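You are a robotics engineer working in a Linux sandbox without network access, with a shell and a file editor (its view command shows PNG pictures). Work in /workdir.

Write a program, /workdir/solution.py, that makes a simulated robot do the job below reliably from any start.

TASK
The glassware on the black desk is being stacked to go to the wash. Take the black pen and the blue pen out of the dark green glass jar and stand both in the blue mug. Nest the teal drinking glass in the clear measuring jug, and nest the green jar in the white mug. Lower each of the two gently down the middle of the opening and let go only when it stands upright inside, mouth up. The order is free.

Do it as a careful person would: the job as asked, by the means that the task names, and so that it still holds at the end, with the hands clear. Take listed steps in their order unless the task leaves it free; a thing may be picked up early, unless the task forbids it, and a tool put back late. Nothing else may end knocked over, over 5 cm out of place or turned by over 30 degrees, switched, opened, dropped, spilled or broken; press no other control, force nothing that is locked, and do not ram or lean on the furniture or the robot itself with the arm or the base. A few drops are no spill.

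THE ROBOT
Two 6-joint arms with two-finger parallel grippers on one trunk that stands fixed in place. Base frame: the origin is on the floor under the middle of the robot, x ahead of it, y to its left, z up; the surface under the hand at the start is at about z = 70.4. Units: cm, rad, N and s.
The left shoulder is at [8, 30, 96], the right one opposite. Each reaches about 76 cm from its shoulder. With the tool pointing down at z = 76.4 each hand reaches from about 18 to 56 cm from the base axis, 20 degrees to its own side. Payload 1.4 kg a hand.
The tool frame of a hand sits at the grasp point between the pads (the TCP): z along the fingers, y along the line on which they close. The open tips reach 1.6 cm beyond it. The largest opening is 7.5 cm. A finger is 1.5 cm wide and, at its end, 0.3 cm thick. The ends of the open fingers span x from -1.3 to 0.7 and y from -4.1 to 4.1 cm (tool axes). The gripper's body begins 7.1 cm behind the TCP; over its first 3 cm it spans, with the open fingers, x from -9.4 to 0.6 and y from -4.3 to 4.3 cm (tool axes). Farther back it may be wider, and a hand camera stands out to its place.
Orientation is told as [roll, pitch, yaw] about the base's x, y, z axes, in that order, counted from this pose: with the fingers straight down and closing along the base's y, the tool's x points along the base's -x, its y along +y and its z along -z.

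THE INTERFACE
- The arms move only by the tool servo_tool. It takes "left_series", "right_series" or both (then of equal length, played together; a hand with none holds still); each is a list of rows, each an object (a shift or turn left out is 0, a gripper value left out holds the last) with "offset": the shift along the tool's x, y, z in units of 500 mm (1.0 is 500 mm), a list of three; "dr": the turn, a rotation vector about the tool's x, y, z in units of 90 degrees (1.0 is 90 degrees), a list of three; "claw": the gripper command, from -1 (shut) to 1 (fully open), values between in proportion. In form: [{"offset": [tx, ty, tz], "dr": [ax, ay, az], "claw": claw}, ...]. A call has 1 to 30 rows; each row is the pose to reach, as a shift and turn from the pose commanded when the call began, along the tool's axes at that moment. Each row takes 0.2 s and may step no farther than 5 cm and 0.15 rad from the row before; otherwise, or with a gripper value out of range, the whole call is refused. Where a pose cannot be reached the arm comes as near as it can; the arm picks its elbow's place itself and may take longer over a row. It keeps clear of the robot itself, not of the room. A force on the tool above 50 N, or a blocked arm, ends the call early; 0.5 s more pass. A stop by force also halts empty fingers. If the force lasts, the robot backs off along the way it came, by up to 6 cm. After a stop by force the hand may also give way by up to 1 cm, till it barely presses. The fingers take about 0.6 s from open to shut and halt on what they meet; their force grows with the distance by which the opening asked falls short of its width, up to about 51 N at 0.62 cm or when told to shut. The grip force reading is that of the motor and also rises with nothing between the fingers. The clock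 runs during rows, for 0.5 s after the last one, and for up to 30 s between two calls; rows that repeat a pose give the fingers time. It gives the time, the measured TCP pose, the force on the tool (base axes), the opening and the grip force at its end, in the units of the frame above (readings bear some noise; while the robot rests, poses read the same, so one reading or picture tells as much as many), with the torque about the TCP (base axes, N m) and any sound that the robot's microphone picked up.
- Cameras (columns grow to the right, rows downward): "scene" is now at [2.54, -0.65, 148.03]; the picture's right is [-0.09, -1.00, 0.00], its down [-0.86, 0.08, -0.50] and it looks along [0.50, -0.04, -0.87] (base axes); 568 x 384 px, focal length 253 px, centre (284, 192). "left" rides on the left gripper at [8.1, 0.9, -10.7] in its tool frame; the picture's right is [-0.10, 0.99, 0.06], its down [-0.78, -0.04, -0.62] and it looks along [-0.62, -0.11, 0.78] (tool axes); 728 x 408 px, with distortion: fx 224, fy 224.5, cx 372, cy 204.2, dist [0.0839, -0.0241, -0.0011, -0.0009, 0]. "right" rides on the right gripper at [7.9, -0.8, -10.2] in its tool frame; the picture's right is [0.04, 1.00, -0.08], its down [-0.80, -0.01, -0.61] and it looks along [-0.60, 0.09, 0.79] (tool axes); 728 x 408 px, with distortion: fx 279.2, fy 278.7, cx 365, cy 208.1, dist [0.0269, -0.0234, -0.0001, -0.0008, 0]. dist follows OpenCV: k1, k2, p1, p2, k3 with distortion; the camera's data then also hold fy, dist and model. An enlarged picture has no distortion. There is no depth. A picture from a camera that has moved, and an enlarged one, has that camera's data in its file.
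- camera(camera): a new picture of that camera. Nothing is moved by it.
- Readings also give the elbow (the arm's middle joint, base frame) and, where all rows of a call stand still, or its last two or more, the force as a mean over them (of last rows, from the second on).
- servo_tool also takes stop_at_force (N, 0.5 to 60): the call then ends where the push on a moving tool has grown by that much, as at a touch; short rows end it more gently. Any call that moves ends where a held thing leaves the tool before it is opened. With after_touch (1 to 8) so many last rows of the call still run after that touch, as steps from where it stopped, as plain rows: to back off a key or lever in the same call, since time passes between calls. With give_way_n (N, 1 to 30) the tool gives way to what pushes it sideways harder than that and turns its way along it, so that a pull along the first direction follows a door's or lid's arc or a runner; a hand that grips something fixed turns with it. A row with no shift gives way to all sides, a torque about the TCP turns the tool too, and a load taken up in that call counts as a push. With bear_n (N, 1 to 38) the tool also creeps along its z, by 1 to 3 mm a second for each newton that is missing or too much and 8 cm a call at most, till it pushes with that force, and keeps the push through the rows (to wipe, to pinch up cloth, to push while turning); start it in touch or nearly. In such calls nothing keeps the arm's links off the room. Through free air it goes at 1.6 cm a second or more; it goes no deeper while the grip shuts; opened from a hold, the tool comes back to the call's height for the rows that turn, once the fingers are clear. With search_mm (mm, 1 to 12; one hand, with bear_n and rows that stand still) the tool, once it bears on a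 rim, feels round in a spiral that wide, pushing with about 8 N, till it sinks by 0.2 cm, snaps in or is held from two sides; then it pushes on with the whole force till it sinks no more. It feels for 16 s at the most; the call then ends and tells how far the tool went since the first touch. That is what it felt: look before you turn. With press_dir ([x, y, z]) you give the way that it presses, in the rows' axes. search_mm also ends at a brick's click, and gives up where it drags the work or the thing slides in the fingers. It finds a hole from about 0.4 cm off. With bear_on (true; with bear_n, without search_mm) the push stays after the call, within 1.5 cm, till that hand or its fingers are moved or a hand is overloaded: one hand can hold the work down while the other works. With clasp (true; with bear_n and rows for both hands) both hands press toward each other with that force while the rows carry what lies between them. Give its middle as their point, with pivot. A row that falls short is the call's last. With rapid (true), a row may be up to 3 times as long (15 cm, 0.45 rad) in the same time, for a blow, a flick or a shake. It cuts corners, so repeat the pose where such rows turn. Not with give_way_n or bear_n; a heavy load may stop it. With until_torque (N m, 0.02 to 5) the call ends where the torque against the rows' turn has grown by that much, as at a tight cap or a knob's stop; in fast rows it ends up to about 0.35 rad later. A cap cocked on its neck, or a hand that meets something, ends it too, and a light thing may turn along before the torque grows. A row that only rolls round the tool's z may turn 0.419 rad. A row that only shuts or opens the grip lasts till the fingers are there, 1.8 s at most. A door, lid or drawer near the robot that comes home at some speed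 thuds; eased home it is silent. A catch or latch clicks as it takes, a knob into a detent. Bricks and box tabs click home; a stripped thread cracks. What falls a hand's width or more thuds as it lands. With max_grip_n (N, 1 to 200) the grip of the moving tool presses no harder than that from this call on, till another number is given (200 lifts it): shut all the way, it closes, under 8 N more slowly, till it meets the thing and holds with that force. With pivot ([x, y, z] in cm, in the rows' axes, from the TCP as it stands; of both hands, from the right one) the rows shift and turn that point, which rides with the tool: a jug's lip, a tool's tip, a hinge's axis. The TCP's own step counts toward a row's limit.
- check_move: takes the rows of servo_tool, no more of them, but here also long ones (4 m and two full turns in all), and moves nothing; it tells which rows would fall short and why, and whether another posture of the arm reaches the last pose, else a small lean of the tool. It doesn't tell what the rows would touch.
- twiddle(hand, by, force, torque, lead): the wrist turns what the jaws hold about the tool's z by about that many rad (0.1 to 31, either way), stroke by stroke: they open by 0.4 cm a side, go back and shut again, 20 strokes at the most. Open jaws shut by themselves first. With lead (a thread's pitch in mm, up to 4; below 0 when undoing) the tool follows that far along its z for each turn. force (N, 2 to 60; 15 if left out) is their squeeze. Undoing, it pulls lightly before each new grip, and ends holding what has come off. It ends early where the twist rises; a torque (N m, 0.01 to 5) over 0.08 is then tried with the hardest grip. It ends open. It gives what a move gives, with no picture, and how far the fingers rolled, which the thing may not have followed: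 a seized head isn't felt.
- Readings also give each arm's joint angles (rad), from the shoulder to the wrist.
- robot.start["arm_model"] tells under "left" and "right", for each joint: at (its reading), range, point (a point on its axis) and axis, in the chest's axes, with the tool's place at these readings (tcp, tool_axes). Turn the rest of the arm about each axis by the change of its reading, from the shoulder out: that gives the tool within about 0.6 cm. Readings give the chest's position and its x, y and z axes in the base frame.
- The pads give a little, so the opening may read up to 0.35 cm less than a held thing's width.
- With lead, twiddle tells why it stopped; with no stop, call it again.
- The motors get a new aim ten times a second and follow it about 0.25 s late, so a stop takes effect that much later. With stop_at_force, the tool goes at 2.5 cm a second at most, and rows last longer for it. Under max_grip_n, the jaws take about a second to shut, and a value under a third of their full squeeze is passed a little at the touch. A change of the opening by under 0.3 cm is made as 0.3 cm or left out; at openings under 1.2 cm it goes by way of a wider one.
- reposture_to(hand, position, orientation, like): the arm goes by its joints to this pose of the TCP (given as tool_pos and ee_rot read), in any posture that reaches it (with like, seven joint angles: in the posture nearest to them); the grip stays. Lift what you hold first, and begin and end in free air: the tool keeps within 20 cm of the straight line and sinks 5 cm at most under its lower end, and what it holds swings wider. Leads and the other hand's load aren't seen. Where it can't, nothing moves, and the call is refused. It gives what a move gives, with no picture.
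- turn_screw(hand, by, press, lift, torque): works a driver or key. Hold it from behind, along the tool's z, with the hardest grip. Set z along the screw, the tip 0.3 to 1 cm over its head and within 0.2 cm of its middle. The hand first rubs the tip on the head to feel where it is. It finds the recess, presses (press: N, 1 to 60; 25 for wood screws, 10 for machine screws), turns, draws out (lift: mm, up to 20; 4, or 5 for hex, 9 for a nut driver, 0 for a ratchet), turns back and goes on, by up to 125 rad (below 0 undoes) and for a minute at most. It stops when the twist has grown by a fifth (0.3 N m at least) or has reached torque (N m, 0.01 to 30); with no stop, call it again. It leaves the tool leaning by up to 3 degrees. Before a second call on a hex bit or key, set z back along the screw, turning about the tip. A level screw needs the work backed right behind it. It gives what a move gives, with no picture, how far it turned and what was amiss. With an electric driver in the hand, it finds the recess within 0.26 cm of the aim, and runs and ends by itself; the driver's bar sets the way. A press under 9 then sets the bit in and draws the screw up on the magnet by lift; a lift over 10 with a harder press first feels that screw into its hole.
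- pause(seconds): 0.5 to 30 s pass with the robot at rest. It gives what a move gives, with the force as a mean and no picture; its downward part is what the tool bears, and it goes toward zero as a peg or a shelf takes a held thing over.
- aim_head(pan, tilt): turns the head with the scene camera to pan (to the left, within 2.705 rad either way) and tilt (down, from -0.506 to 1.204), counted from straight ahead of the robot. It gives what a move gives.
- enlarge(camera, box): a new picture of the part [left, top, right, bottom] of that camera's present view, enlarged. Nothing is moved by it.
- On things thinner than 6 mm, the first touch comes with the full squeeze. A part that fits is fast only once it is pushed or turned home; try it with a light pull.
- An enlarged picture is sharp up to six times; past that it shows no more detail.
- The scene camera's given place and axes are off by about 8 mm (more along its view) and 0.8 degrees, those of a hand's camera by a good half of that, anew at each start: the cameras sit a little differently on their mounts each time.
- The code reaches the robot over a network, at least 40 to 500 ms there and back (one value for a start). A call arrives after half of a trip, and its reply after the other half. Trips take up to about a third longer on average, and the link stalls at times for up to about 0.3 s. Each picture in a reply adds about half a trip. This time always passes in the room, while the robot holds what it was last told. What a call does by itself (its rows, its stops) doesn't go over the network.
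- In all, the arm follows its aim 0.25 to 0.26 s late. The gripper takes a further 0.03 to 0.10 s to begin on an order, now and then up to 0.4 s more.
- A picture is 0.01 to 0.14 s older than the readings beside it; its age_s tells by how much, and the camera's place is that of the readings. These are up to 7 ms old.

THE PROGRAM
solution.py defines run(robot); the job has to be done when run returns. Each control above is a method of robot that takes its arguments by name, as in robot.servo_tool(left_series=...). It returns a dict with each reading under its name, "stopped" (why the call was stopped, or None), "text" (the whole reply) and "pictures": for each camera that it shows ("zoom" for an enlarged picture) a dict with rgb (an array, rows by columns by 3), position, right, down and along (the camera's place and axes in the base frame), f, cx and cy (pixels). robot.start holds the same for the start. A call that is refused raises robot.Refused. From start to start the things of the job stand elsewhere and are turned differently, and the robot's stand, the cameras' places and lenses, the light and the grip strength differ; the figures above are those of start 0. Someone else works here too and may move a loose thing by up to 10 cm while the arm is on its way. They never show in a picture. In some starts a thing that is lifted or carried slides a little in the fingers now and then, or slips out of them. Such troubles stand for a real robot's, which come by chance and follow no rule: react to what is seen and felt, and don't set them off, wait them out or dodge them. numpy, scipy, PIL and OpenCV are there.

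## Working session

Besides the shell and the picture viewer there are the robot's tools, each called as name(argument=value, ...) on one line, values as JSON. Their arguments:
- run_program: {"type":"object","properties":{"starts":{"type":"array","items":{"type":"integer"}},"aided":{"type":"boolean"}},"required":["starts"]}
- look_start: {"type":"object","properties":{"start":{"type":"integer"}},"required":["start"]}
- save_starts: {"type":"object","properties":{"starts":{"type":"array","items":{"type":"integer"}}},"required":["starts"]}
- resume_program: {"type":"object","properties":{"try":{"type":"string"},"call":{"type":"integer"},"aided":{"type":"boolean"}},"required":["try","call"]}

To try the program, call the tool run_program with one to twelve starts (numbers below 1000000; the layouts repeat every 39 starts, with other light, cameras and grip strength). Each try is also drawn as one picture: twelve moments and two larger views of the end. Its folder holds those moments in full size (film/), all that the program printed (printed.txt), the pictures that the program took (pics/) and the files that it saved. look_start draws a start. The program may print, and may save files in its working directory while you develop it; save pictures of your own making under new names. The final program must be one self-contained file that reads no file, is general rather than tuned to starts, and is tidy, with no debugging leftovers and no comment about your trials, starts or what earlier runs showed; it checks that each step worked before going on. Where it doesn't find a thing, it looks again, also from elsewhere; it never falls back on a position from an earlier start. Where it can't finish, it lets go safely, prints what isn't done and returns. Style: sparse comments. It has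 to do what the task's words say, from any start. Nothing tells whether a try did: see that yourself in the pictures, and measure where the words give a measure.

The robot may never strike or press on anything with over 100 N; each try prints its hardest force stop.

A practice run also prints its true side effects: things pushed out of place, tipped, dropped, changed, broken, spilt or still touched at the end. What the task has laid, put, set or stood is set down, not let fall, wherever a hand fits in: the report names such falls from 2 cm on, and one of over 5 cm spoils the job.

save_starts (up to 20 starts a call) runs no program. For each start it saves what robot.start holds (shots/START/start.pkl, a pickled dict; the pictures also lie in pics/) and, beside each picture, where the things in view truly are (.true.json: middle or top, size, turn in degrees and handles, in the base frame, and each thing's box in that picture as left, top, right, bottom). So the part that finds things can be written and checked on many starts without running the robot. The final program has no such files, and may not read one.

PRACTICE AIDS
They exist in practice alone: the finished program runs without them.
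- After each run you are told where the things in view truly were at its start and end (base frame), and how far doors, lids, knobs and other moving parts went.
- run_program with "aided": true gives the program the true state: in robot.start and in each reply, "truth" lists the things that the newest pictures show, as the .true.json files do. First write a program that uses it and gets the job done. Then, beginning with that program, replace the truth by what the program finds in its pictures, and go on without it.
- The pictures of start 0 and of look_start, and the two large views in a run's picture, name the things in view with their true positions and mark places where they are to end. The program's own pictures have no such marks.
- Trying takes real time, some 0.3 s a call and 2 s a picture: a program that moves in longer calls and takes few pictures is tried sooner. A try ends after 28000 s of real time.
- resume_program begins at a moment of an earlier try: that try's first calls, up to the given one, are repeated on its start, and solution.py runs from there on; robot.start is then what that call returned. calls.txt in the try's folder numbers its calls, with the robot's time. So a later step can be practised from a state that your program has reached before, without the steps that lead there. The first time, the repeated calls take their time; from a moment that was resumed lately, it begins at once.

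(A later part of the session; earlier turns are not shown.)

```bash
cd /workdir/runs/003_start10; ls -R . | head -60; cut -c1-420 printed.txt | grep -v "^{'name" | grep -v '^right_'; cat calls.txt
```

```text
.:
calls.txt
film
film.png
pics
printed.txt
solution.py

./film:
00_0s.png
01_0s.png
02_0s.png
03_0s.png
04_0s.png
05_0s.png
06_3s.png
07_3s.png
08_3s.png
09_3s.png
10_3s.png
11_3s.png

./pics:
000_left.json
000_left.png
000_right.json
000_right.png
000_scene.json
000_scene.png
001_zoom.json
001_zoom.png
002_zoom.json
002_zoom.png
003_zoom.json
003_zoom.png
004_zoom.json
004_zoom.png
005_zoom.json
005_zoom.png
['stopped', 'text', 'clock', 'left_tool_pos', 'left_ee_rot', 'left_wrist_force', 'left_wrist_torque', 'left_grip_width', 'left_grip_force', 'left_joint angles', 'left_elbow', 'right_tool_pos', 'right_ee_rot', 'right_wrist_force', 'right_wrist_torque', 'right_grip_width', 'right_grip_force', 'right_joint angles', 'right_elbow', 'chest position', 'chest axes', 'head pan, tilt', 'truth', 'pictures', 'arm_model']
{'position': array([  3.07,   0.58, 148.57]), 'right': array([ 0.0753, -0.9972,  0.    ]), 'down': array([-0.8266, -0.0625, -0.5593]), 'along': array([ 0.5577,  0.0421, -0.829 ]), 'f': 1282.3, 'cx': 378.4, 'cy': 408.0, 'age_s': 0.075, 'rgb': (384, 568, 3)} ['stopped', 'text', '5.33 times; it has an f, cx and cy of its own', 'truth', 'pictures'] None 0.48688769340515137
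{'position': array([  3.07,   0.58, 148.57]), 'right': array([ 0.0753, -0.9972,  0.    ]), 'down': array([-0.8266, -0.0625, -0.5593]), 'along': array([ 0.5577,  0.0421, -0.829 ]), 'f': 1282.3, 'cx': -283.5, 'cy': 159.5, 'age_s': 0.075, 'rgb': (384, 568, 3)} ['stopped', 'text', '5.33 times; it has an f, cx and cy of its own', 'truth', 'pictures'] None 0.42813563346862793
{'position': array([  3.07,   0.58, 148.57]), 'right': array([ 0.0753, -0.9972,  0.    ]), 'down': array([-0.8266, -0.0625, -0.5593]), 'along': array([ 0.5577,  0.0421, -0.829 ]), 'f': 1282.3, 'cx': 55.2, 'cy': 161.1, 'age_s': 0.098, 'rgb': (384, 568, 3)} ['stopped', 'text', '5.33 times; it has an f, cx and cy of its own', 'truth', 'pictures'] None 0.3365757465362549
{'position': array([  3.07,   0.58, 148.57]), 'right': array([ 0.0753, -0.9972,  0.    ]), 'down': array([-0.8266, -0.0625, -0.5593]), 'along': array([ 0.5577,  0.0421, -0.829 ]), 'f': 1282.3, 'cx': 470.1, 'cy': 549.9, 'age_s': 0.078, 'rgb': (384, 568, 3)} ['stopped', 'text', '5.33 times; it has an f, cx and cy of its own', 'truth', 'pictures'] None 0.35605454444885254
{'position': array([  3.07,   0.58, 148.57]), 'right': array([ 0.0753, -0.9972,  0.    ]), 'down': array([-0.8266, -0.0625, -0.5593]), 'along': array([ 0.5577,  0.0421, -0.829 ]), 'f': 1282.3, 'cx': 408.8, 'cy': 69.9, 'age_s': 0.101, 'rgb': (384, 568, 3)} ['stopped', 'text', '5.33 times; it has an f, cx and cy of its own', 'truth', 'pictures'] None 0.3569214344024658
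5.33 times; it has an f, cx and cy of its own
clock: 1.2
left_tool_pos: [30.46, 29.92, 90.61]
left_ee_rot: [-0.007, 0.01, -0.005]
left_wrist_force: [1.2, 0.4, -2.2]
left_wrist_torque: [-0.02, -0.08, 0.01]
left_grip_width: 7.49
left_grip_force: 0.0
left_joint angles: [0.0, 0.115, 0.0, 2.004, 1.033, 1.564, -0.005]
left_elbow: [10.99, 29.99, 122.22]
left joints allow a turn about the tool's z of: [2.094, -2.094]
chest position: [0.01, 0.01, 96.0]
chest axes: [[1.0, 0.0, 0.0], [0.0, 1.0, 0.0], [0.0, 0.0, 1.0]]
head pan, tilt: [0.075, 0.977] []
{'stopped': None, 'text': 'left hand would fall short: row 1 (row 1: joint 4 at its end (1 is at the shoulder); short by 10.8 cm and 0.0 rad; no clear posture reaches the last pose from here; it does with the tool turned by [0.0, -0.524, 0.0] rad about the base axes)', 'left hand would fall short': 'row 1 (row 1: joint 4 at its end (1 is at the shoulder); short by 10.8 cm and 0.0 rad; no clear posture reaches the las
[] None
1 0.1 s enlarge
2 0.1 s enlarge
3 0.2 s enlarge
4 0.3 s enlarge
5 0.4 s enlarge
6 1.2 s servo_tool
7 1.3 s check_move
8 2.6 s aim_head
```

View /workdir/runs/003_start10/film.png

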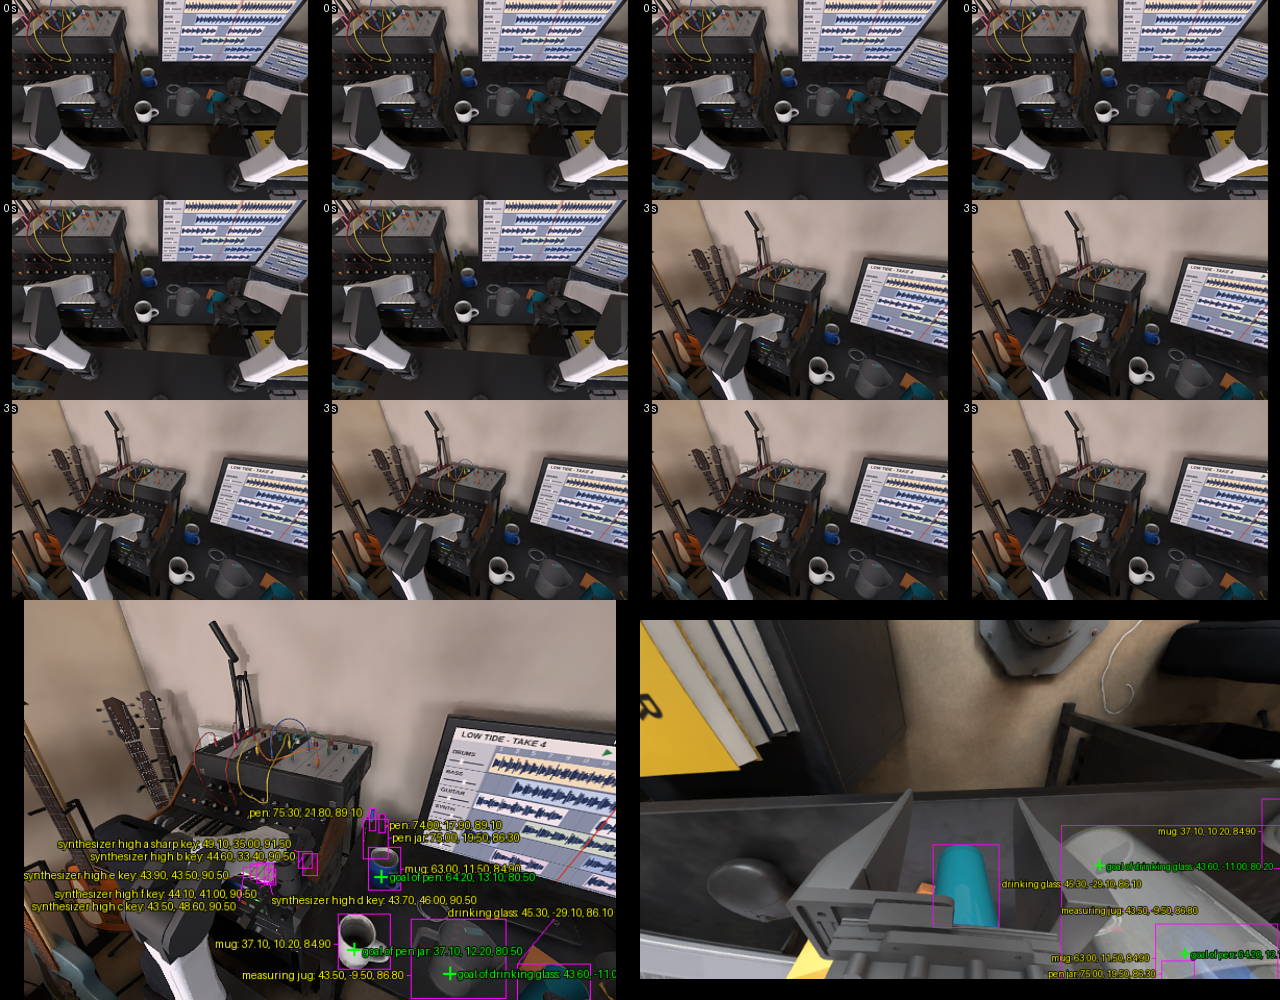

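```bash
cd /workdir; cat > mont.py <<'E'
import cv2,numpy as np,sys
def mont(ims,cols,out='/workdir/v/m.png',size=None,labels=None):
    ims=[cv2.imread(i) if isinstance(i,str) else i.copy() for i in ims]
    if size: ims=[cv2.resize(i,(int(i.shape[1]*min(size[0]/i.shape[1],size[1]/i.shape[0])),int(i.shape[0]*min(size[0]/i.shape[1],size[1]/i.shape[0]))),interpolation=cv2.INTER_AREA) for i in ims]
    h=max(i.shape[0] for i in ims); w=max(i.shape[1] for i in ims)
    rows=(len(ims)+cols-1)//cols
    M=np.zeros((rows*h,cols*w,3),np.uint8)
    for k,i in enumerate(ims):
        if i.ndim==2: i=np.dstack([i]*3)
        i=np.ascontiguousarray(i)
        if labels: cv2.putText(i,str(labels[k]),(3,14),0,0.45,(0,255,255),1)
        M[k//cols*h:k//cols*h+i.shape[0],k%cols*w:k%cols*w+i.shape[1]]=i
    cv2.imwrite(out,M)
if __name__=='__main__':
    w=int(sys.argv[2])
    mont(sys.argv[3:],int(sys.argv[1]),size=(w,w) if w else None,labels=[a.split('/')[-1][:-4] for a in sys.argv[3:]])
E
python3 mont.py 3 0 runs/003_start10/pics/00[1-5]_zoom.png
python3 - <<'E'
import pickle,numpy as np
from scipy.spatial.transform import Rotation as Ro
np.set_printoptions(precision=2,suppress=True)
for s in range(0,39,2):
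    d=pickle.load(open(f'shots/{s}/start.pkl','rb'))
    o=f'{s} '
    for h in ('left','right'):
        R=Ro.from_euler('xyz',d[h+'_ee_rot']).as_matrix()@np.diag([-1,1,-1.])
        c=d['pictures'][h]
        o+=f"{R.T@(c['position']-d[h+'_tool_pos'])} {R.T@c['along']} f{c['f']:.0f} | "
    c=d['pictures']['scene']
    print(o,c['position'],c['rgb'].shape[:2],d['pictures']['left']['rgb'].shape[:2])
E
```

```text
0 [  7.99   0.95 -10.77] [-0.62 -0.11  0.78] f224 | [  7.89  -0.96 -10.21] [-0.61  0.08  0.79] f279 |  [  2.54  -0.65 148.03] (384, 568) (408, 728)
2 [  8.38   1.28 -10.59] [-0.55 -0.05  0.84] f253 | [  7.59  -1.36 -10.33] [-0.61 -0.    0.8 ] f212 |  [  3.4    1.08 149.  ] (384, 568) (408, 728)
4 [  7.96   0.67 -10.8 ] [-0.62 -0.09  0.78] f238 | [  8.35  -1.13 -10.48] [-0.67  0.02  0.74] f224 |  [  3.09  -1.07 148.65] (384, 568) (408, 728)
6 [  8.04   0.88 -10.18] [-0.64 -0.09  0.76] f205 | [  8.21  -0.46 -10.56] [-0.58  0.1   0.81] f240 |  [  3.43   2.8  149.6 ] (384, 568) (408, 728)
8 [  8.42   1.45 -10.48] [-0.58 -0.06  0.81] f207 | [  8.66  -1.48 -10.66] [-0.62  0.1   0.78] f239 |  [  4.09   1.43 149.4 ] (384, 568) (408, 728)
10 [  8.09   0.59 -10.39] [-0.59 -0.01  0.81] f213 | [  8.    -0.45 -10.73] [-0.56  0.01  0.83] f232 |  [  3.07   0.58 148.57] (384, 568) (408, 728)
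12 [  8.68   0.56 -10.64] [-0.64 -0.04  0.77] f237 | [  8.12  -1.09 -10.43] [-0.67  0.09  0.74] f211 |  [  1.41  -1.98 147.3 ] (384, 568) (408, 728)
14 [  8.37   0.89 -10.61] [-0.66 -0.07  0.74] f205 | [  8.09  -1.26 -10.46] [-0.6   0.02  0.8 ] f303 |  [  3.79   0.18 149.44] (384, 568) (408, 728)
16 [  8.28   0.74 -10.49] [-0.61 -0.1   0.78] f203 | [  8.51  -1.39 -10.43] [-0.55  0.02  0.84] f236 |  [  3.1    3.62 149.6 ] (384, 568) (408, 728)
18 [  8.36   1.42 -10.66] [-0.67 -0.1   0.74] f262 | [  8.3   -1.32 -10.62] [-0.61  0.08  0.79] f210 |  [  3.78   0.91 149.48] (384, 568) (408, 728)
20 [  8.54   0.26 -10.66] [-0.58 -0.02  0.81] f230 | [  8.51  -0.8  -10.75] [-0.61  0.06  0.79] f222 |  [  1.67  -2.08 147.53] (384, 568) (408, 728)
22 [  8.31   0.49 -10.55] [-0.62 -0.08  0.78] f238 | [  8.25  -1.51 -10.84] [-0.55  0.    0.83] f251 |  [  2.98  -0.56 148.47] (384, 568) (408, 728)
24 [  7.6    0.63 -10.26] [-0.61 -0.03  0.79] f249 | [  8.35  -0.4  -10.8 ] [-0.57  0.09  0.81] f239 |  [  2.92   2.59 148.86] (384, 568) (408, 728)
26 [  8.13   0.91 -10.33] [-0.67 -0.03  0.74] f225 | [  8.3   -0.74 -10.32] [-0.6   0.07  0.8 ] f211 |  [  0.73   5.19 148.29] (384, 568) (408, 728)
28 [  7.71   1.12 -10.51] [-0.62 -0.07  0.78] f197 | [  8.3   -1.24 -10.29] [-0.62  0.05  0.78] f190 |  [  2.01  -0.19 147.54] (384, 568) (408, 728)
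30 [  7.69   1.35 -10.34] [-0.62 -0.05  0.78] f255 | [  7.93  -0.34 -10.3 ] [-0.64  0.11  0.76] f202 |  [  3.01   1.72 148.69] (384, 568) (408, 728)
32 [  8.31   0.5  -10.79] [-0.57 -0.02  0.82] f222 | [  8.11  -1.35 -10.25] [-0.62  0.03  0.78] f222 |  [  2.17  -1.52 147.81] (384, 568) (408, 728)
34 [  7.8    1.13 -10.24] [-0.65 -0.05  0.76] f240 | [  8.63  -0.73 -10.72] [-0.65  0.06  0.76] f236 |  [  2.91  -1.6  148.55] (384, 568) (408, 728)
36 [  7.69   0.79 -10.23] [-0.6  -0.01  0.8 ] f256 | [  8.39  -0.4  -10.72] [-0.59  0.01  0.81] f227 |  [  2.95  -1.49 148.56] (384, 568) (408, 728)
38 [  8.1    0.74 -10.77] [-0.62 -0.01  0.79] f223 | [  7.99  -0.7  -10.5 ] [-0.61  0.03  0.8 ] f202 |  [  3.74   2.09 149.74] (384, 568) (408, 728)
```

View /workdir/v/m.png

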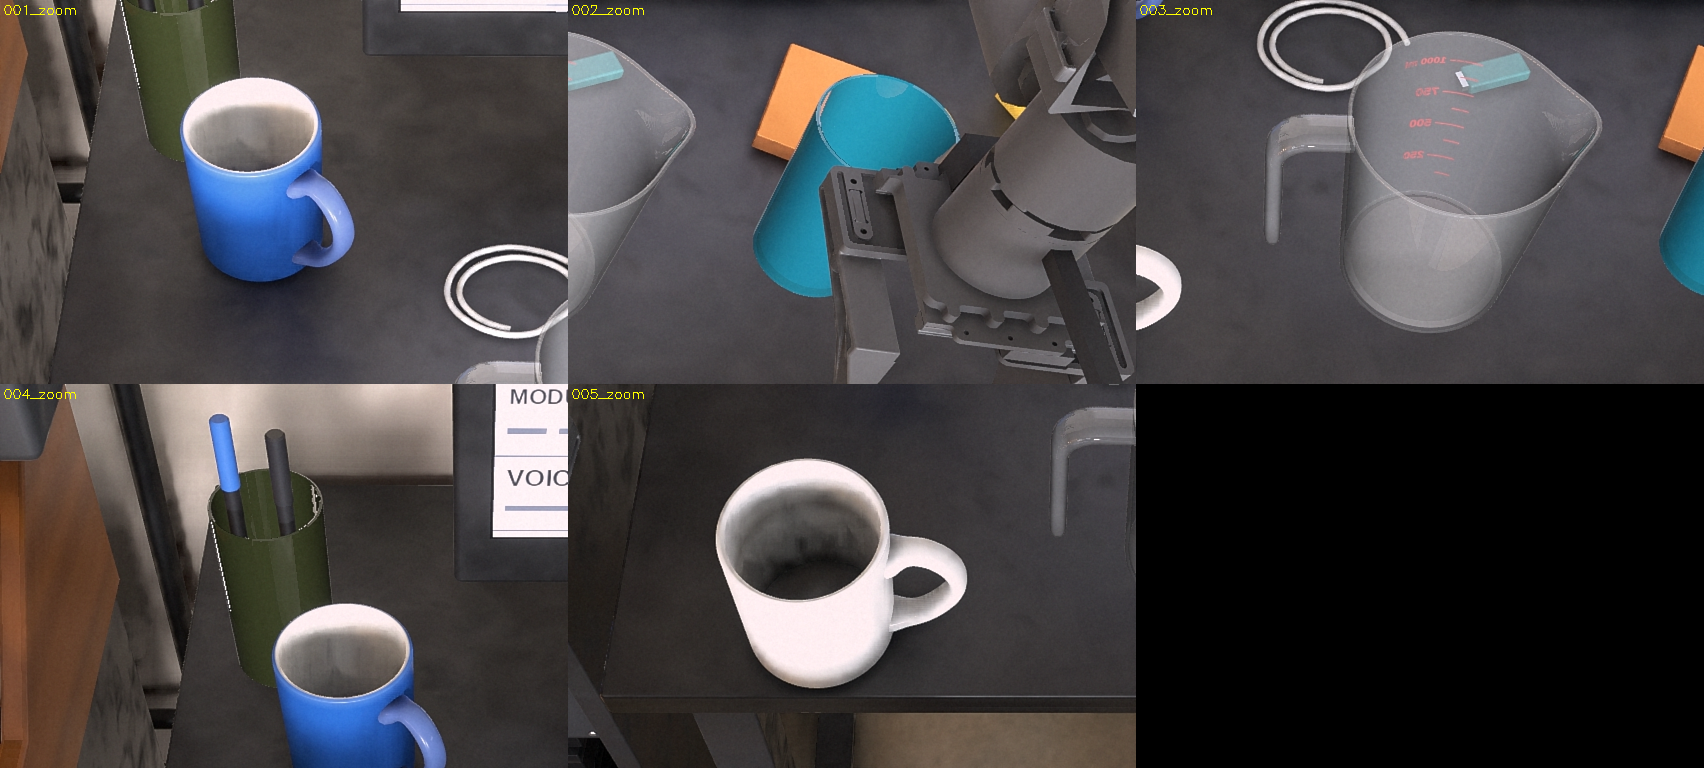

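```bash
cd /workdir; mkdir -p dev; cat > dev/kin.py <<'E'
import numpy as np, pickle
from scipy.spatial.transform import Rotation as Rot
DOWN=np.diag([-1.,1,-1])
def rot(v): return Rot.from_rotvec(v).as_matrix()
def rotvec(R): return Rot.from_matrix(R).as_rotvec()
def tool(az,pitch,roll=0): return rot([0,0,az])@rot([roll,0,0])@rot([0,-pitch,0])@DOWN
def pose(r,h): return np.array(r[h+'_tool_pos']), Rot.from_euler('xyz',r[h+'_ee_rot']).as_matrix()@DOWN
L1,L2,L3=26.4,25.23,7.4
def ik(h,p,R):
    base=np.array([6,30 if h=='left' else -30,96.])
    W=p+R@np.array([-4.4,0,-16.63])-base
    a=np.arctan2(W[1],W[0]); A=rot([0,0,-a]); W=A@W; Q=A@R
    z=Q[:,2]; s=np.arctan2(z[0],z[2])%(2*np.pi); q5=np.arcsin(z[1])
    e=W[[0,2]]-L3*np.array([np.sin(s),np.cos(s)])-[2,0]
    d=np.hypot(*e)
    c=(d*d-L1*L1-L2*L2)/(2*L1*L2)
    b=np.arccos(np.clip(c,-1,1))
    q2=np.arctan2(e[0],e[1])-np.arctan2(L2*np.sin(b),L1+L2*np.cos(b))
    q3=b+0.2405; q4=s-q2-q3
    n=np.array([-np.cos(s),0,np.sin(s)])
    q6=np.arctan2(Q[:,1]@n,-Q[:,0]@n)
    return np.array([a,q2,q3,q4,q5,q6]),d
def ok(h,p,R):
    q,d=ik(h,p,R)
    return d<51 and q[2]<2.9 and abs(q[3])<1.48 and abs(q[4])<1.48 and abs(q[5])<2 and q[1]>-1.2
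class Rig:
    def __init__(s,robot):
        s.robot=robot; s.r=robot.start; s.log=[]
        s.cmd={h:pose(s.r,h) for h in('left','right')}
        s.truth={}
        s.note(robot.start)
    def note(s,r):
        s.truth=r.get('truth',[])
    def rows(s,h,p,R,step=3,turn=0.12,claw=None):
        p0,R0=s.cmd[h]; d=R0.T@(np.array(p)-p0); w=rotvec(R0.T@R)
        n=int(max(1,np.ceil(np.linalg.norm(d)/step),np.ceil(np.linalg.norm(w)/turn)))
        n=min(n,29)
        rows=[{'offset':(d*k/n/50).tolist(),'dr':(w*k/n/(np.pi/2)).tolist()} for k in list(range(1,n+1))+[n]]
        if claw is not None:
            for r in rows: r['claw']=claw
        return rows
    def go(s,h,p,R,step=3,claw=None,**kw):
        s.r=s.robot.servo_tool(**{h+'_series':s.rows(h,p,R,step,claw=claw)},**kw)
        s.cmd[h]=(np.array(p,float),R)
        pm,Rm=pose(s.r,h)
        print(h[0],'go',np.round(p,1),'err',np.round(pm-p,2),np.round(np.degrees(rotvec(Rm@R.T)),1),'F',s.r[h+'_wrist_force'],'w',s.r[h+'_grip_width'],s.r[h+'_grip_force'],s.r['stopped'] or '')
        return s.r
    def settle(s,h,p,R,n=2,**kw):
        pm,Rm=pose(s.r,h); pc,Rc=s.cmd[h]
        s.go(h,p+(pc-pm)*[0,0,1],R,**kw)
        for i in range(n):
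            pm,Rm=pose(s.r,h); pc,Rc=s.cmd[h]
            s.go(h,pc+p-pm,R@Rm.T@Rc)
    def pic(s,cam,box=None,tag=''):
        r=s.robot.camera(camera=cam) if box is None else s.robot.enlarge(camera=cam,box=[float(b) for b in box])
        p=dict(r['pictures'][cam if box is None else 'zoom'])
        p.update(cam=cam,tag=tag,read={k:v for k,v in s.r.items() if k not in('pictures','text','truth')},truth=r.get('truth'))
        s.log.append(p); s.note(r)
        return p
    def save(s): pickle.dump(s.log,open('log.pkl','wb'))
E
cat > solution.py <<'E'
import sys; sys.path.insert(0,'/workdir/dev')
from kin import *
def run(robot):
    g=Rig(robot)
    for h,sg in (('left',1),('right',-1)):
        p,R=g.cmd[h]
        g.go(h,[min(p[0],30),p[1],max(p[2],100)],tool(0,0.1))
        g.go(h,[27,sg*30,108],tool(0,0.4))
    g.r=robot.aim_head(pan=0,tilt=0.95)
    c=g.pic('scene')
    T=[t for t in g.truth if t['name'] in ('pen jar','mug','measuring jug','drinking glass')]
    for t in T:
        d = np.array(t['centre'])-c['position']
        u = c['cx']+c['f']*d@c['right']/(d@c['along']); v = c['cy']+c['f']*d@c['down']/(d@c['along'])
        g.pic('scene',[u-56,v-38,u+56,v+38],t['name'])
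    z=T[0]['foot_top_z'][0]
    rng=np.random.default_rng(1)
    for h,sg in (('left',1),('right',-1)):
        n=0
        while n<14:
            p=np.array([rng.uniform(30,58),rng.uniform(-8,12) if sg>0 else rng.uniform(-28,5),z+rng.uniform(23,32)])
            az=rng.uniform(-1.4,1.4); pt=rng.uniform(0,0.8); R=tool(az,pt)
            cam=p+R@[8,0,-10.5]; al=R@[-.6,0,.8]; dn=R@[-.8,0,-.6]
            vis=0
            for t in T:
                d=np.array(t['centre'])-cam
                vis+= d@al>0 and -0.75<d@dn/(d@al)<0.1 and abs(d@R[:,1]/(d@al))<1.3
            if not ok(h,p,R) or vis<3 or (sg>0 and az<-0.9 and p[0]>42): continue
            g.go(h,p,R); q,_=ik(h,*pose(g.r,h)); print(np.round(q,3),g.r[h+'_joint angles'])
            g.pic(h); n+=1
        g.go(h,[30,sg*10,z+30],tool(0,0.4))
        g.go(h,[27,sg*30,108],tool(0,0.4))
    g.save()
E
```

```text
(no output)
```

run_program(starts=[3,8], aided=true)

```text
start 3: the program ran to its end; ended at 120 s after 71 calls; force stops 0; side effects: none; picture: runs/004_start3/film.png
truly, at the start (base frame, cm): pen middle [64.3, 25.3, 79.0], turned 21.0 degrees; mug middle [51.9, 14.6, 75.6], turned 92.0 degrees; pen middle [65.0, 23.1, 79.0], turned 118.0 degrees; drinking glass middle [40.7, -18.8, 77.0], turned -175.0 degrees; measuring jug middle [37.4, -0.9, 77.6], turned -89.0 degrees; pen jar middle [66.2, 25.0, 76.7], turned -120.0 degrees; mug middle [38.8, 17.2, 75.6], turned 7.0 degrees; computer mouse middle [42.2, -36.4, 73.0], turned -32.0 degrees; synthesizer high b key middle [43.4, 34.8, 81.0], turned to -0.0 degrees (shut 0.0, open 4.0); note block middle [63.1, -38.1, 74.6], turned 31.0 degrees; synthesizer high a key middle [43.3, 37.1, 81.0], turned to -0.0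 degrees (shut 0.0, open 4.0); synthesizer high a sharp key middle [47.5, 36.1, 82.0], turned to -0.0 degrees (shut 0.0, open 4.0); synthesizer high g key middle [43.2, 39.3, 81.0], turned to -0.0 degrees (shut 0.0, open 4.0); synthesizer high g sharp key middle [47.4, 38.3, 82.0], turned to -0.0 degrees (shut 0.0, open 4.0); synthesizer high f key middle [43.1, 41.6, 81.0], turned to -0.0 degrees (shut 0.0, open 4.0); synthesizer high f sharp key middle [47.3, 40.6, 82.0], turned to -0.0 degrees (shut 0.0, open 4.0)
truly, at the end (base frame, cm): pen middle [64.3, 25.3, 79.0], turned 21.0 degrees; mug middle [51.9, 14.6, 75.6], turned 92.0 degrees; pen middle [65.0, 23.1, 79.0], turned 118.0 degrees; drinking glass middle [40.7, -18.8, 77.0], turned -175.0 degrees; measuring jug middle [37.4, -0.9, 77.6], turned -89.0 degrees; pen jar middle [66.2, 25.0, 76.7], turned -120.0 degrees; mug middle [38.8, 17.2, 75.6], turned 7.0 degrees; synthesizer high b key middle [43.4, 34.8, 81.0], turned to -0.0 degrees (shut 0.0, open 4.0); synthesizer high a key middle [43.3, 37.1, 81.0], turned to -0.0 degrees (shut 0.0, open 4.0); synthesizer high g key middle [43.2, 39.3, 81.0], turned to -0.0 degrees (shut 0.0, open 4.0); synthesizer high f key middle [43.1, 41.6, 81.0], turned to -0.0 degrees (shut 0.0, open 4.0); synthesizer high a sharp key middle [47.5, 36.1, 82.0], turned to -0.0 degrees (shut 0.0, open 4.0); synthesizer high g sharp key middle [47.4, 38.3, 82.0], turned to -0.0 degrees (shut 0.0, open 4.0); synthesizer high e key middle [43.1, 43.9, 81.0], turned to -0.0 degrees (shut 0.0, open 4.0); synthesizer high f sharp key middle [47.3, 40.6, 82.0], turned to -0.0 degrees (shut 0.0, open 4.0); synthesizer high d key middle [43.0, 46.2, 81.0], turned to -0.0 degrees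 (shut 0.0, open 4.0)
truly, parts that move: synthesizer high b key turns from 0 (shut) to 4 (open) degrees: -0 at the start, -0 to -0 on the way, -0 at the end; synthesizer high a key turns from 0 (shut) to 4 (open) degrees: -0 at the start, -0 to -0 on the way, -0 at the end; synthesizer high a sharp key turns from 0 (shut) to 4 (open) degrees: -0 at the start, -0 to -0 on the way, -0 at the end; synthesizer high g key turns from 0 (shut) to 4 (open) degrees: -0 at the start, -0 to -0 on the way, -0 at the end; synthesizer high g sharp key turns from 0 (shut) to 4 (open) degrees: -0 at the start, -0 to -0 on the way, -0 at the end; synthesizer high f key turns from 0 (shut) to 4 (open) degrees: -0 at the start, -0 to -0 on the way, -0 at the end; synthesizer high f sharp key turns from 0 (shut) to 4 (open) degrees: -0 at the start, -0 to -0 on the way, -0 at the end; synthesizer high e key turns from 0 (shut) to 4 (open) degrees: -0 at the start, -0 to -0 on the way, -0 at the end
  1.038] [0.672, 0.461, 0.0, 1.332, 1.131, 1.948, 1.038]
r go [ 42.  -24.  102.8] err [-0.11  0.11 -0.41] [-0.2  0.5 -0.3] F [0.2, 0.9, -2.2] w 7.51 0.0 
[ 0.091 -0.044  1.779  0.797  0.264 -0.355] [0.093, -0.044, 0.0, 1.778, 0.796, 1.309, -0.354]
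r go [43.3 -6.9 97.6] err [-0.13  0.12  0.12] [ 0.7 -0.4 -0.4] F [-3.7, -2.8, -2.3] w 7.51 0.0 
[ 0.536  0.566  1.097  1.24   0.243 -0.794] [0.536, 0.567, 0.0, 1.094, 1.241, 1.328, -0.794]
r go [ 36.1 -17.4  99. ] err [ 0.22  0.25 -0.2 ] [0.3 0.  0.6] F [-0.4, -0.4, -0.8] w 7.51 0.0 
[ 0.407  0.142  1.627  1.149 -0.169  0.654] [0.407, 0.143, 0.0, 1.627, 1.15, 1.74, 0.654]
r go [ 49.1 -13.5  97.8] err [0.11 0.03 0.23] [-0.  -0.7 -0.2] F [5.5, 2.9, 3.4] w 7.51 0.0 
[ 0.369  0.767  0.745  1.378  0.047 -0.206] [0.368, 0.768, 0.0, 0.744, 1.379, 1.524, -0.206]
r go [ 44.4 -19.4  97.6] err [ 0.08  0.22 -0.48] [0.1 0.7 0.6] F [4.1, 1.0, 0.4] w 7.51 0.0 
[ 0.263  0.583  1.089  1.355 -0.015  0.159] [0.264, 0.583, 0.0, 1.089, 1.354, 1.587, 0.159]
r go [ 37.7 -14.1  98.4] err [ 0.15 -0.18 -0.34] [-0.7  0.5 -0.6] F [3.2, 0.7, 2.1] w 7.51 0.0 
[ 0.411  0.047  1.806  0.827  0.194 -0.373] [0.412, 0.045, 0.0, 1.806, 0.826, 1.375, -0.374]
r go [34.7  2.2 95.5] err [-0.19 -0.11  0.09] [ 0.5 -0.3  0.2] F [-5.0, -6.0, -1.9] w 7.51 0.0 
[ 0.844  0.55   1.204  1.129 -0.027  0.118] [0.845, 0.55, 0.0, 1.203, 1.131, 1.599, 0.119]
r go [ 52.5 -19.   99.7] err [-0.14 -0.03  0.09] [-0.3 -0.1 -0.2] F [-4.0, 0.4, -1.2] w 7.51 0.1 
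[ 0.129  0.41   1.348  0.807  0.438 -0.585] [0.129, 0.408, 0.0, 1.353, 0.805, 1.133, -0.585]
r go [43.2  0.8 95.3] err [-0.12 -0.21  0.26] [ 0.3 -0.4  0.4] F [-4.7, -4.7, -2.2] w 7.51 0.1 
[ 0.738  0.71   0.955  1.206 -0.343  0.898] [0.738, 0.71, 0.0, 0.955, 1.208, 1.913, 0.897]
r go [ 32.1 -25.7  94.9] err [ 0.27 -0.1   0.13] [-0.4 -0.4 -0.4] F [2.0, 0.9, 0.8] w 7.51 0.1 
[ 0.087 -0.169  2.096  0.925  0.298 -0.799] [0.087, -0.169, 0.0, 2.096, 0.925, 1.271, -0.799]
r go [ 33.6 -10.7  99. ] err [-0.09 -0.03  0.13] [ 0.5 -0.1  0.3] F [-3.0, -2.0, -1.2] w 7.51 0.1 
[ 0.582  0.253  1.478  1.266 -0.084  0.58 ] [0.583, 0.253, 0.0, 1.478, 1.267, 1.656, 0.581]
r go [36.5 -4.1 98.5] err [ 0.   -0.31  0.16] [-0.2 -0.  -0.4] F [-3.5, -3.3, -2.2] w 7.51 0.1 
[ 0.699  0.397  1.313  1.147  0.025 -0.095] [0.7, 0.396, 0.0, 1.314, 1.147, 1.546, -0.094]
r go [ 30.  -10.  101.1] err [ 0.25  0.19 -0.09] [0.2 0.2 0.4] F [2.9, 1.6, 0.8] w 7.51 0.0 
r go [ 27 -30 108] err [ 0.11  0.01 -0.21] [-0.3  0.2 -0.1] F [0.0, 1.2, -1.0] w 7.51 0.0

start 8: the program ran to its end; ended at 81 s after 71 calls; force stops 0; side effects: none; picture: runs/004_start8/film.png
truly, at the start (base frame, cm): pen middle [68.6, 1.1, 86.2], turned 120.0 degrees; mug middle [54.6, 15.0, 82.5], turned -22.0 degrees; pen middle [72.0, 1.3, 86.2], turned 106.0 degrees; drinking glass middle [49.6, -28.1, 84.9], turned -65.0 degrees; measuring jug middle [47.2, -2.8, 85.7], turned -3.0 degrees; pen jar middle [70.3, 1.9, 83.8], turned 4.0 degrees; mug middle [38.6, 20.3, 82.5], turned -93.0 degrees; synthesizer high b key middle [47.0, 33.6, 88.4], turned to -0.0 degrees (shut 0.0, open 4.0); synthesizer high a key middle [46.8, 36.0, 88.4], turned to -0.0 degrees (shut 0.0, open 4.0); synthesizer high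 e key middle [46.2, 43.5, 88.4], turned to -0.0 degrees (shut 0.0, open 4.0); synthesizer high a sharp key middle [51.4, 35.2, 89.4], turned to -0.0 degrees (shut 0.0, open 4.0); synthesizer high d key middle [46.0, 45.9, 88.4], turned to -0.0 degrees (shut 0.0, open 4.0); computer mouse middle [49.1, -48.3, 79.4], turned -85.0 degrees; synthesizer high c key middle [45.8, 48.4, 88.4], turned to -0.0 degrees (shut 0.0, open 4.0); studio rack gain knob middle [43.5, 45.9, 76.1], turned to 0.0 degrees (shut 0.0, open 270.0); note pad middle [61.7, -29.5, 78.3], turned -116.0 degrees
truly, at the end (base frame, cm): pen middle [68.6, 1.1, 86.2], turned 120.0 degrees; mug middle [54.6, 15.0, 82.5], turned -22.0 degrees; pen middle [72.0, 1.3, 86.2], turned 106.0 degrees; drinking glass middle [49.6, -28.1, 84.9], turned -65.0 degrees; measuring jug middle [47.2, -2.8, 85.7], turned -3.0 degrees; pen jar middle [70.3, 1.9, 83.8], turned 4.0 degrees; mug middle [38.6, 20.3, 82.5], turned -93.0 degrees; synthesizer high b key middle [47.0, 33.6, 88.4], turned to -0.0 degrees (shut 0.0, open 4.0); synthesizer high a key middle [46.8, 36.0, 88.4], turned to -0.0 degrees (shut 0.0, open 4.0); synthesizer high g key middle [46.6, 38.5, 88.4], turned to -0.0 degrees (shut 0.0, open 4.0); synthesizer high f key middle [46.4, 41.0, 88.4], turned to -0.0 degrees (shut 0.0, open 4.0); synthesizer high e key middle [46.2, 43.5, 88.4], turned to -0.0 degrees (shut 0.0, open 4.0); synthesizer high a sharp key middle [51.4, 35.2, 89.4], turned to -0.0 degrees (shut 0.0, open 4.0); synthesizer high g sharp key middle [51.2, 37.6, 89.4], turned to -0.0 degrees (shut 0.0, open 4.0); synthesizer high d key middle [46.0, 45.9, 88.4], turned to -0.0 degrees (shut 0.0, open 4.0); synthesizer high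 f sharp key middle [51.0, 40.1, 89.4], turned to -0.0 degrees (shut 0.0, open 4.0)
truly, parts that move: synthesizer high b key turns from 0 (shut) to 4 (open) degrees: -0 at the start, -0 to -0 on the way, -0 at the end; synthesizer high a key turns from 0 (shut) to 4 (open) degrees: -0 at the start, -0 to -0 on the way, -0 at the end; synthesizer high e key turns from 0 (shut) to 4 (open) degrees: -0 at the start, -0 to -0 on the way, -0 at the end; synthesizer high a sharp key turns from 0 (shut) to 4 (open) degrees: -0 at the start, -0 to -0 on the way, -0 at the end; synthesizer high d key turns from 0 (shut) to 4 (open) degrees: -0 at the start, -0 to -0 on the way, -0 at the end; synthesizer high c key turns from 0 (shut) to 4 (open) degrees: -0 at the start, -0 to -0 on the way, -0 at the end; studio rack gain knob turns from 0 (shut) to 270 (open) degrees: 0 at the start, 0 to 0 on the way, 0 at the end; synthesizer high d sharp key turns from 0 (shut) to 4 (open) degrees: -0 at the start, -0 to -0 on the way, -0 at the end
, 2.079, 0.656]
r go [ 36.5  -4.1 105. ] err [-0.08  0.14  0.27] [ 0.3 -0.5 -0.4] F [-1.4, -1.2, -1.4] w 7.49 0.1 
[ 0.708  0.475  0.928  1.441  0.024 -0.086] [0.707, 0.475, 0.0, 0.929, 1.44, 1.545, -0.087]
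r go [ 34.6 -16.5 101.3] err [-0.1   0.05 -0.01] [-0.1  0.7  0.5] F [4.9, 1.6, 1.8] w 7.49 0.0 
[ 0.442  0.076  1.604  1.179 -0.     0.015] [0.442, 0.077, 0.0, 1.602, 1.18, 1.573, 0.016]
r go [ 34.4 -21.4 103.2] err [-0.11  0.01  0.08] [-0.2  0.5 -0.3] F [2.1, 2.1, 2.8] w 7.49 0.1 
[ 0.293 -0.331  1.984  0.828  0.004 -0.005] [0.293, -0.33, 0.0, 1.983, 0.829, 1.566, -0.007]
r go [ 36.1  -8.2 105.4] err [-0.17 -0.06  0.11] [ 0.4 -0.   0.1] F [-3.9, -6.0, -5.8] w 7.49 0.1 
[ 0.697  0.234  1.269  1.315 -0.338  0.794] [0.696, 0.234, 0.0, 1.269, 1.314, 1.909, 0.794]
r go [ 40.4 -24.1 105.3] err [-0.08 -0.   -0.05] [ 0.2 -0.1 -0.3] F [-3.3, 0.9, -2.3] w 7.49 0.0 
[ 0.008 -0.05   1.673  0.985  0.504 -0.684] [0.007, -0.049, 0.0, 1.672, 0.986, 1.066, -0.684]
r go [ 38.1  -4.2 101.8] err [ 0.06 -0.23  0.43] [ 0.5 -0.2  0. ] F [-2.8, -3.0, -2.3] w 7.49 0.1 
[ 0.677  0.507  1.     1.409 -0.184  0.704] [0.677, 0.508, 0.0, 0.998, 1.408, 1.754, 0.703]
r go [ 40.8 -22.5 101.3] err [-0.13  0.05 -0.06] [-0.3  0.1 -0.6] F [-2.4, 0.7, -1.3] w 7.49 0.1 
[ 0.047  0.028  1.736  0.947  0.556 -0.857] [0.047, 0.028, 0.0, 1.737, 0.946, 1.014, -0.857]
r go [ 51.1 -25.4 101.8] err [-0.02  0.3   0.3 ] [ 0.3 -0.5  0.7] F [-5.5, 0.4, -3.1] w 7.49 0.0 
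[ 0.034  0.432  1.175  1.068  0.347 -0.596] [0.035, 0.431, 0.0, 1.175, 1.068, 1.223, -0.595]
r go [ 33.1 -13.3 101.6] err [0.4  0.04 0.1 ] [ 0.3 -0.1  0.3] F [2.1, 1.1, 1.1] w 7.49 0.1 
[ 0.604 -0.072  1.777  0.982 -0.22   0.428] [0.604, -0.073, 0.0, 1.778, 0.981, 1.791, 0.428]
r go [ 46.7  -1.  102.3] err [-0.18  0.05  0.3 ] [ 0.2 -0.3 -0.4] F [-7.5, -3.5, -2.3] w 7.49 0.1 
[ 0.522  0.427  1.254  0.782  0.425 -0.478] [0.522, 0.426, 0.0, 1.255, 0.78, 1.148, -0.476]
r go [ 31.3  -0.9 102.7] err [ 0.34  0.2  -0.13] [ 0.2 -0.   0.5] F [2.5, 3.2, 1.0] w 7.49 0.0 
[8.520e-01 1.470e-01 1.523e+00 9.540e-01 1.000e-03 2.000e-03] [0.852, 0.148, 0.0, 1.522, 0.956, 1.569, 0.002]
r go [ 38.6 -16.5 102.3] err [-0.07 -0.2  -0.09] [-0.1 -0.1 -0.4] F [-3.7, 0.5, -3.4] w 7.49 0.1 
[ 0.228  0.07   1.631  1.085  0.545 -0.952] [0.229, 0.07, 0.0, 1.63, 1.084, 1.026, -0.951]
r go [ 30.  -10.  107.6] err [-0.07 -0.04  0.04] [ 0.3 -0.2  0.2] F [-1.9, -2.9, -2.6] w 7.49 0.0 
r go [ 27 -30 108] err [ 0.04 -0.08 -0.16] [-0.3 -0.2 -0.3] F [2.3, 1.9, 2.1] w 7.49 0.0
```

```bash
cd /workdir; ls runs/004_start3/pics/*.png | wc -l; python3 mont.py 3 560 runs/004_start3/pics/{001_scene,007_left,008_left,009_left,022_right,025_right}.png runs/004_start8/pics/{001_scene,007_left,008_left,010_left,022_right,024_right}.png
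```

```text
37[ WARN:0@0.007] global loadsave.cpp:275 findDecoder imread_('runs/004_start3/pics/001_scene.png'): can't open/read file: check file path/integrity
[ WARN:0@0.007] global loadsave.cpp:275 findDecoder imread_('runs/004_start3/pics/007_left.png'): can't open/read file: check file path/integrity
[ WARN:0@0.007] global loadsave.cpp:275 findDecoder imread_('runs/004_start3/pics/008_left.png'): can't open/read file: check file path/integrity
[ WARN:0@0.007] global loadsave.cpp:275 findDecoder imread_('runs/004_start3/pics/009_left.png'): can't open/read file: check file path/integrity
[ WARN:0@0.007] global loadsave.cpp:275 findDecoder imread_('runs/004_start3/pics/022_right.png'): can't open/read file: check file path/integrity
[ WARN:0@0.007] global loadsave.cpp:275 findDecoder imread_('runs/004_start3/pics/025_right.png'): can't open/read file: check file path/integrity
[ WARN:0@0.008] global loadsave.cpp:275 findDecoder imread_('runs/004_start8/pics/001_scene.png'): can't open/read file: check file path/integrity
[ WARN:0@0.008] global loadsave.cpp:275 findDecoder imread_('runs/004_start8/pics/007_left.png'): can't open/read file: check file path/integrity
[ WARN:0@0.008] global loadsave.cpp:275 findDecoder imread_('runs/004_start8/pics/008_left.png'): can't open/read file: check file path/integrity
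[ WARN:0@0.008] global loadsave.cpp:275 findDecoder imread_('runs/004_start8/pics/010_left.png'): can't open/read file: check file path/integrity
[ WARN:0@0.008] global loadsave.cpp:275 findDecoder imread_('runs/004_start8/pics/022_right.png'): can't open/read file: check file path/integrity
[ WARN:0@0.008] global loadsave.cpp:275 findDecoder imread_('runs/004_start8/pics/024_right.png'): can't open/read file: check file path/integrity
Traceback (most recent call last):
  File "/workdir/mont.py", line 16, in <module>
    mont(sys.argv[3:],int(sys.argv[1]),size=(w,w) if w else None,labels=[a.split('/')[-1][:-4] for a in sys.argv[3:]])
    ~~~~^^^^^^^^^^^^^^^^^^^^^^^^^^^^^^^^^^^^^^^^^^^^^^^^^^^^^^^^^^^^^^^^^^^^^^^^^^^^^^^^^^^^^^^^^^^^^^^^^^^^^^^^^^^^^^
  File "/workdir/mont.py", line 4, in mont
    if size: ims=[cv2.resize(i,(int(i.shape[1]*min(size[0]/i.shape[1],size[1]/i.shape[0])),int(i.shape[0]*min(size[0]/i.shape[1],size[1]/i.shape[0]))),interpolation=cv2.INTER_AREA) for i in ims]
                                    ^^^^^^^
AttributeError: 'NoneType' object has no attribute 'shape'
```

View /workdir/v/m.png

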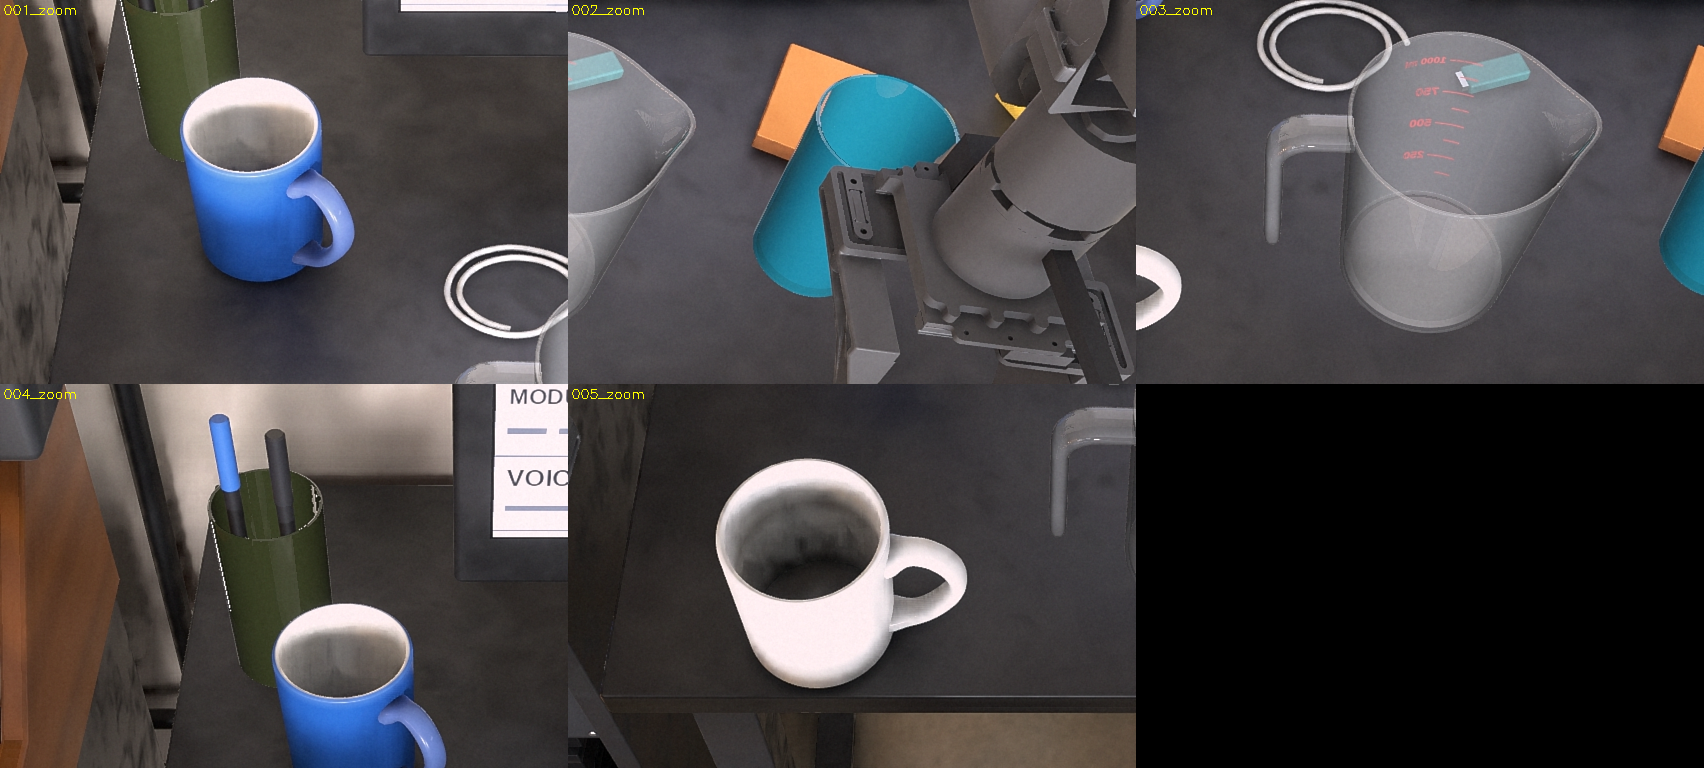

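```bash
cd /workdir; cp mont.py dev/; cat > dev/tr.py <<'E'
import numpy as np, json, cv2
def truth(start):
    th={}
    for c in ['scene','left','right']:
        try: d=json.load(open(f'/workdir/shots/{start}/pics/000_{c}.true.json'))
        except: continue
        for t in d['things']: th[(t['name'],tuple(t['centre']))]=t
    return cups(th.values())
def cups(things):
    out=[]
    for t in things:
        k={'drinking glass':'glass','measuring jug':'jug','mug':'mug','pen jar':'jar'}.get(t['name'])
        if not k: continue
        c=np.array(t['centre']); h=t['size'][2]; y=np.radians(t['yaw']); u=np.array([np.cos(y),np.sin(y),0])
        if k=='mug': c=c-u*0.186*h
        if k=='jug': c=c-u*0.102*h
        c[2]=(t['foot_top_z'][0]+t['foot_top_z'][1]-h+c[2]-h/2)/3
        out.append((k,c,h,y))
    return out
def proj(c,P):
    d=np.asarray(P)-c['position']; z=d@c['along']; x=d@c['right']/z; y=d@c['down']/z
    if 'dist' in c:
        k1,k2,p1,p2,k3=c['dist']; r2=x*x+y*y; f=1+k1*r2+k2*r2*r2
        x,y=x*f+2*p1*x*y+p2*(r2+2*x*x),y*f+p1*(r2+2*y*y)+2*p2*x*y
        x=np.where((r2>4)|(z<0),1e4,x)
    return np.stack([c['cx']+c['f']*x,c['cy']+c.get('fy',c['f'])*y],-1)
E
cat > dev/ov.py <<'E'
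import pickle; from tr import *; from mont import mont
ims=[]
for s,ids in ((3,[0,6,7,8,21,24]),(8,[0,6,7,9,21,23])):
    L=pickle.load(open(f'/workdir/runs/004_start{s}/log.pkl','rb'))
    for i in ids:
        c=L[i]; im=c['rgb'][...,::-1].copy(); a=np.linspace(0,6.3,40)
        for k,p,h,y in truth(s):
            r={'mug':.41,'jug':.41}.get(k,.275)*h
            uv=proj(c,p+np.stack([r*np.cos(a),r*np.sin(a),h+0*a],1))
            for u in uv: cv2.circle(im,tuple(np.clip(u,-1e4,1e4).astype(int)),1,(0,0,255))
        ims.append(im)
mont(ims,3,size=(560,380))
E
cd dev; python3 ov.py
```

```text
(no output)
```

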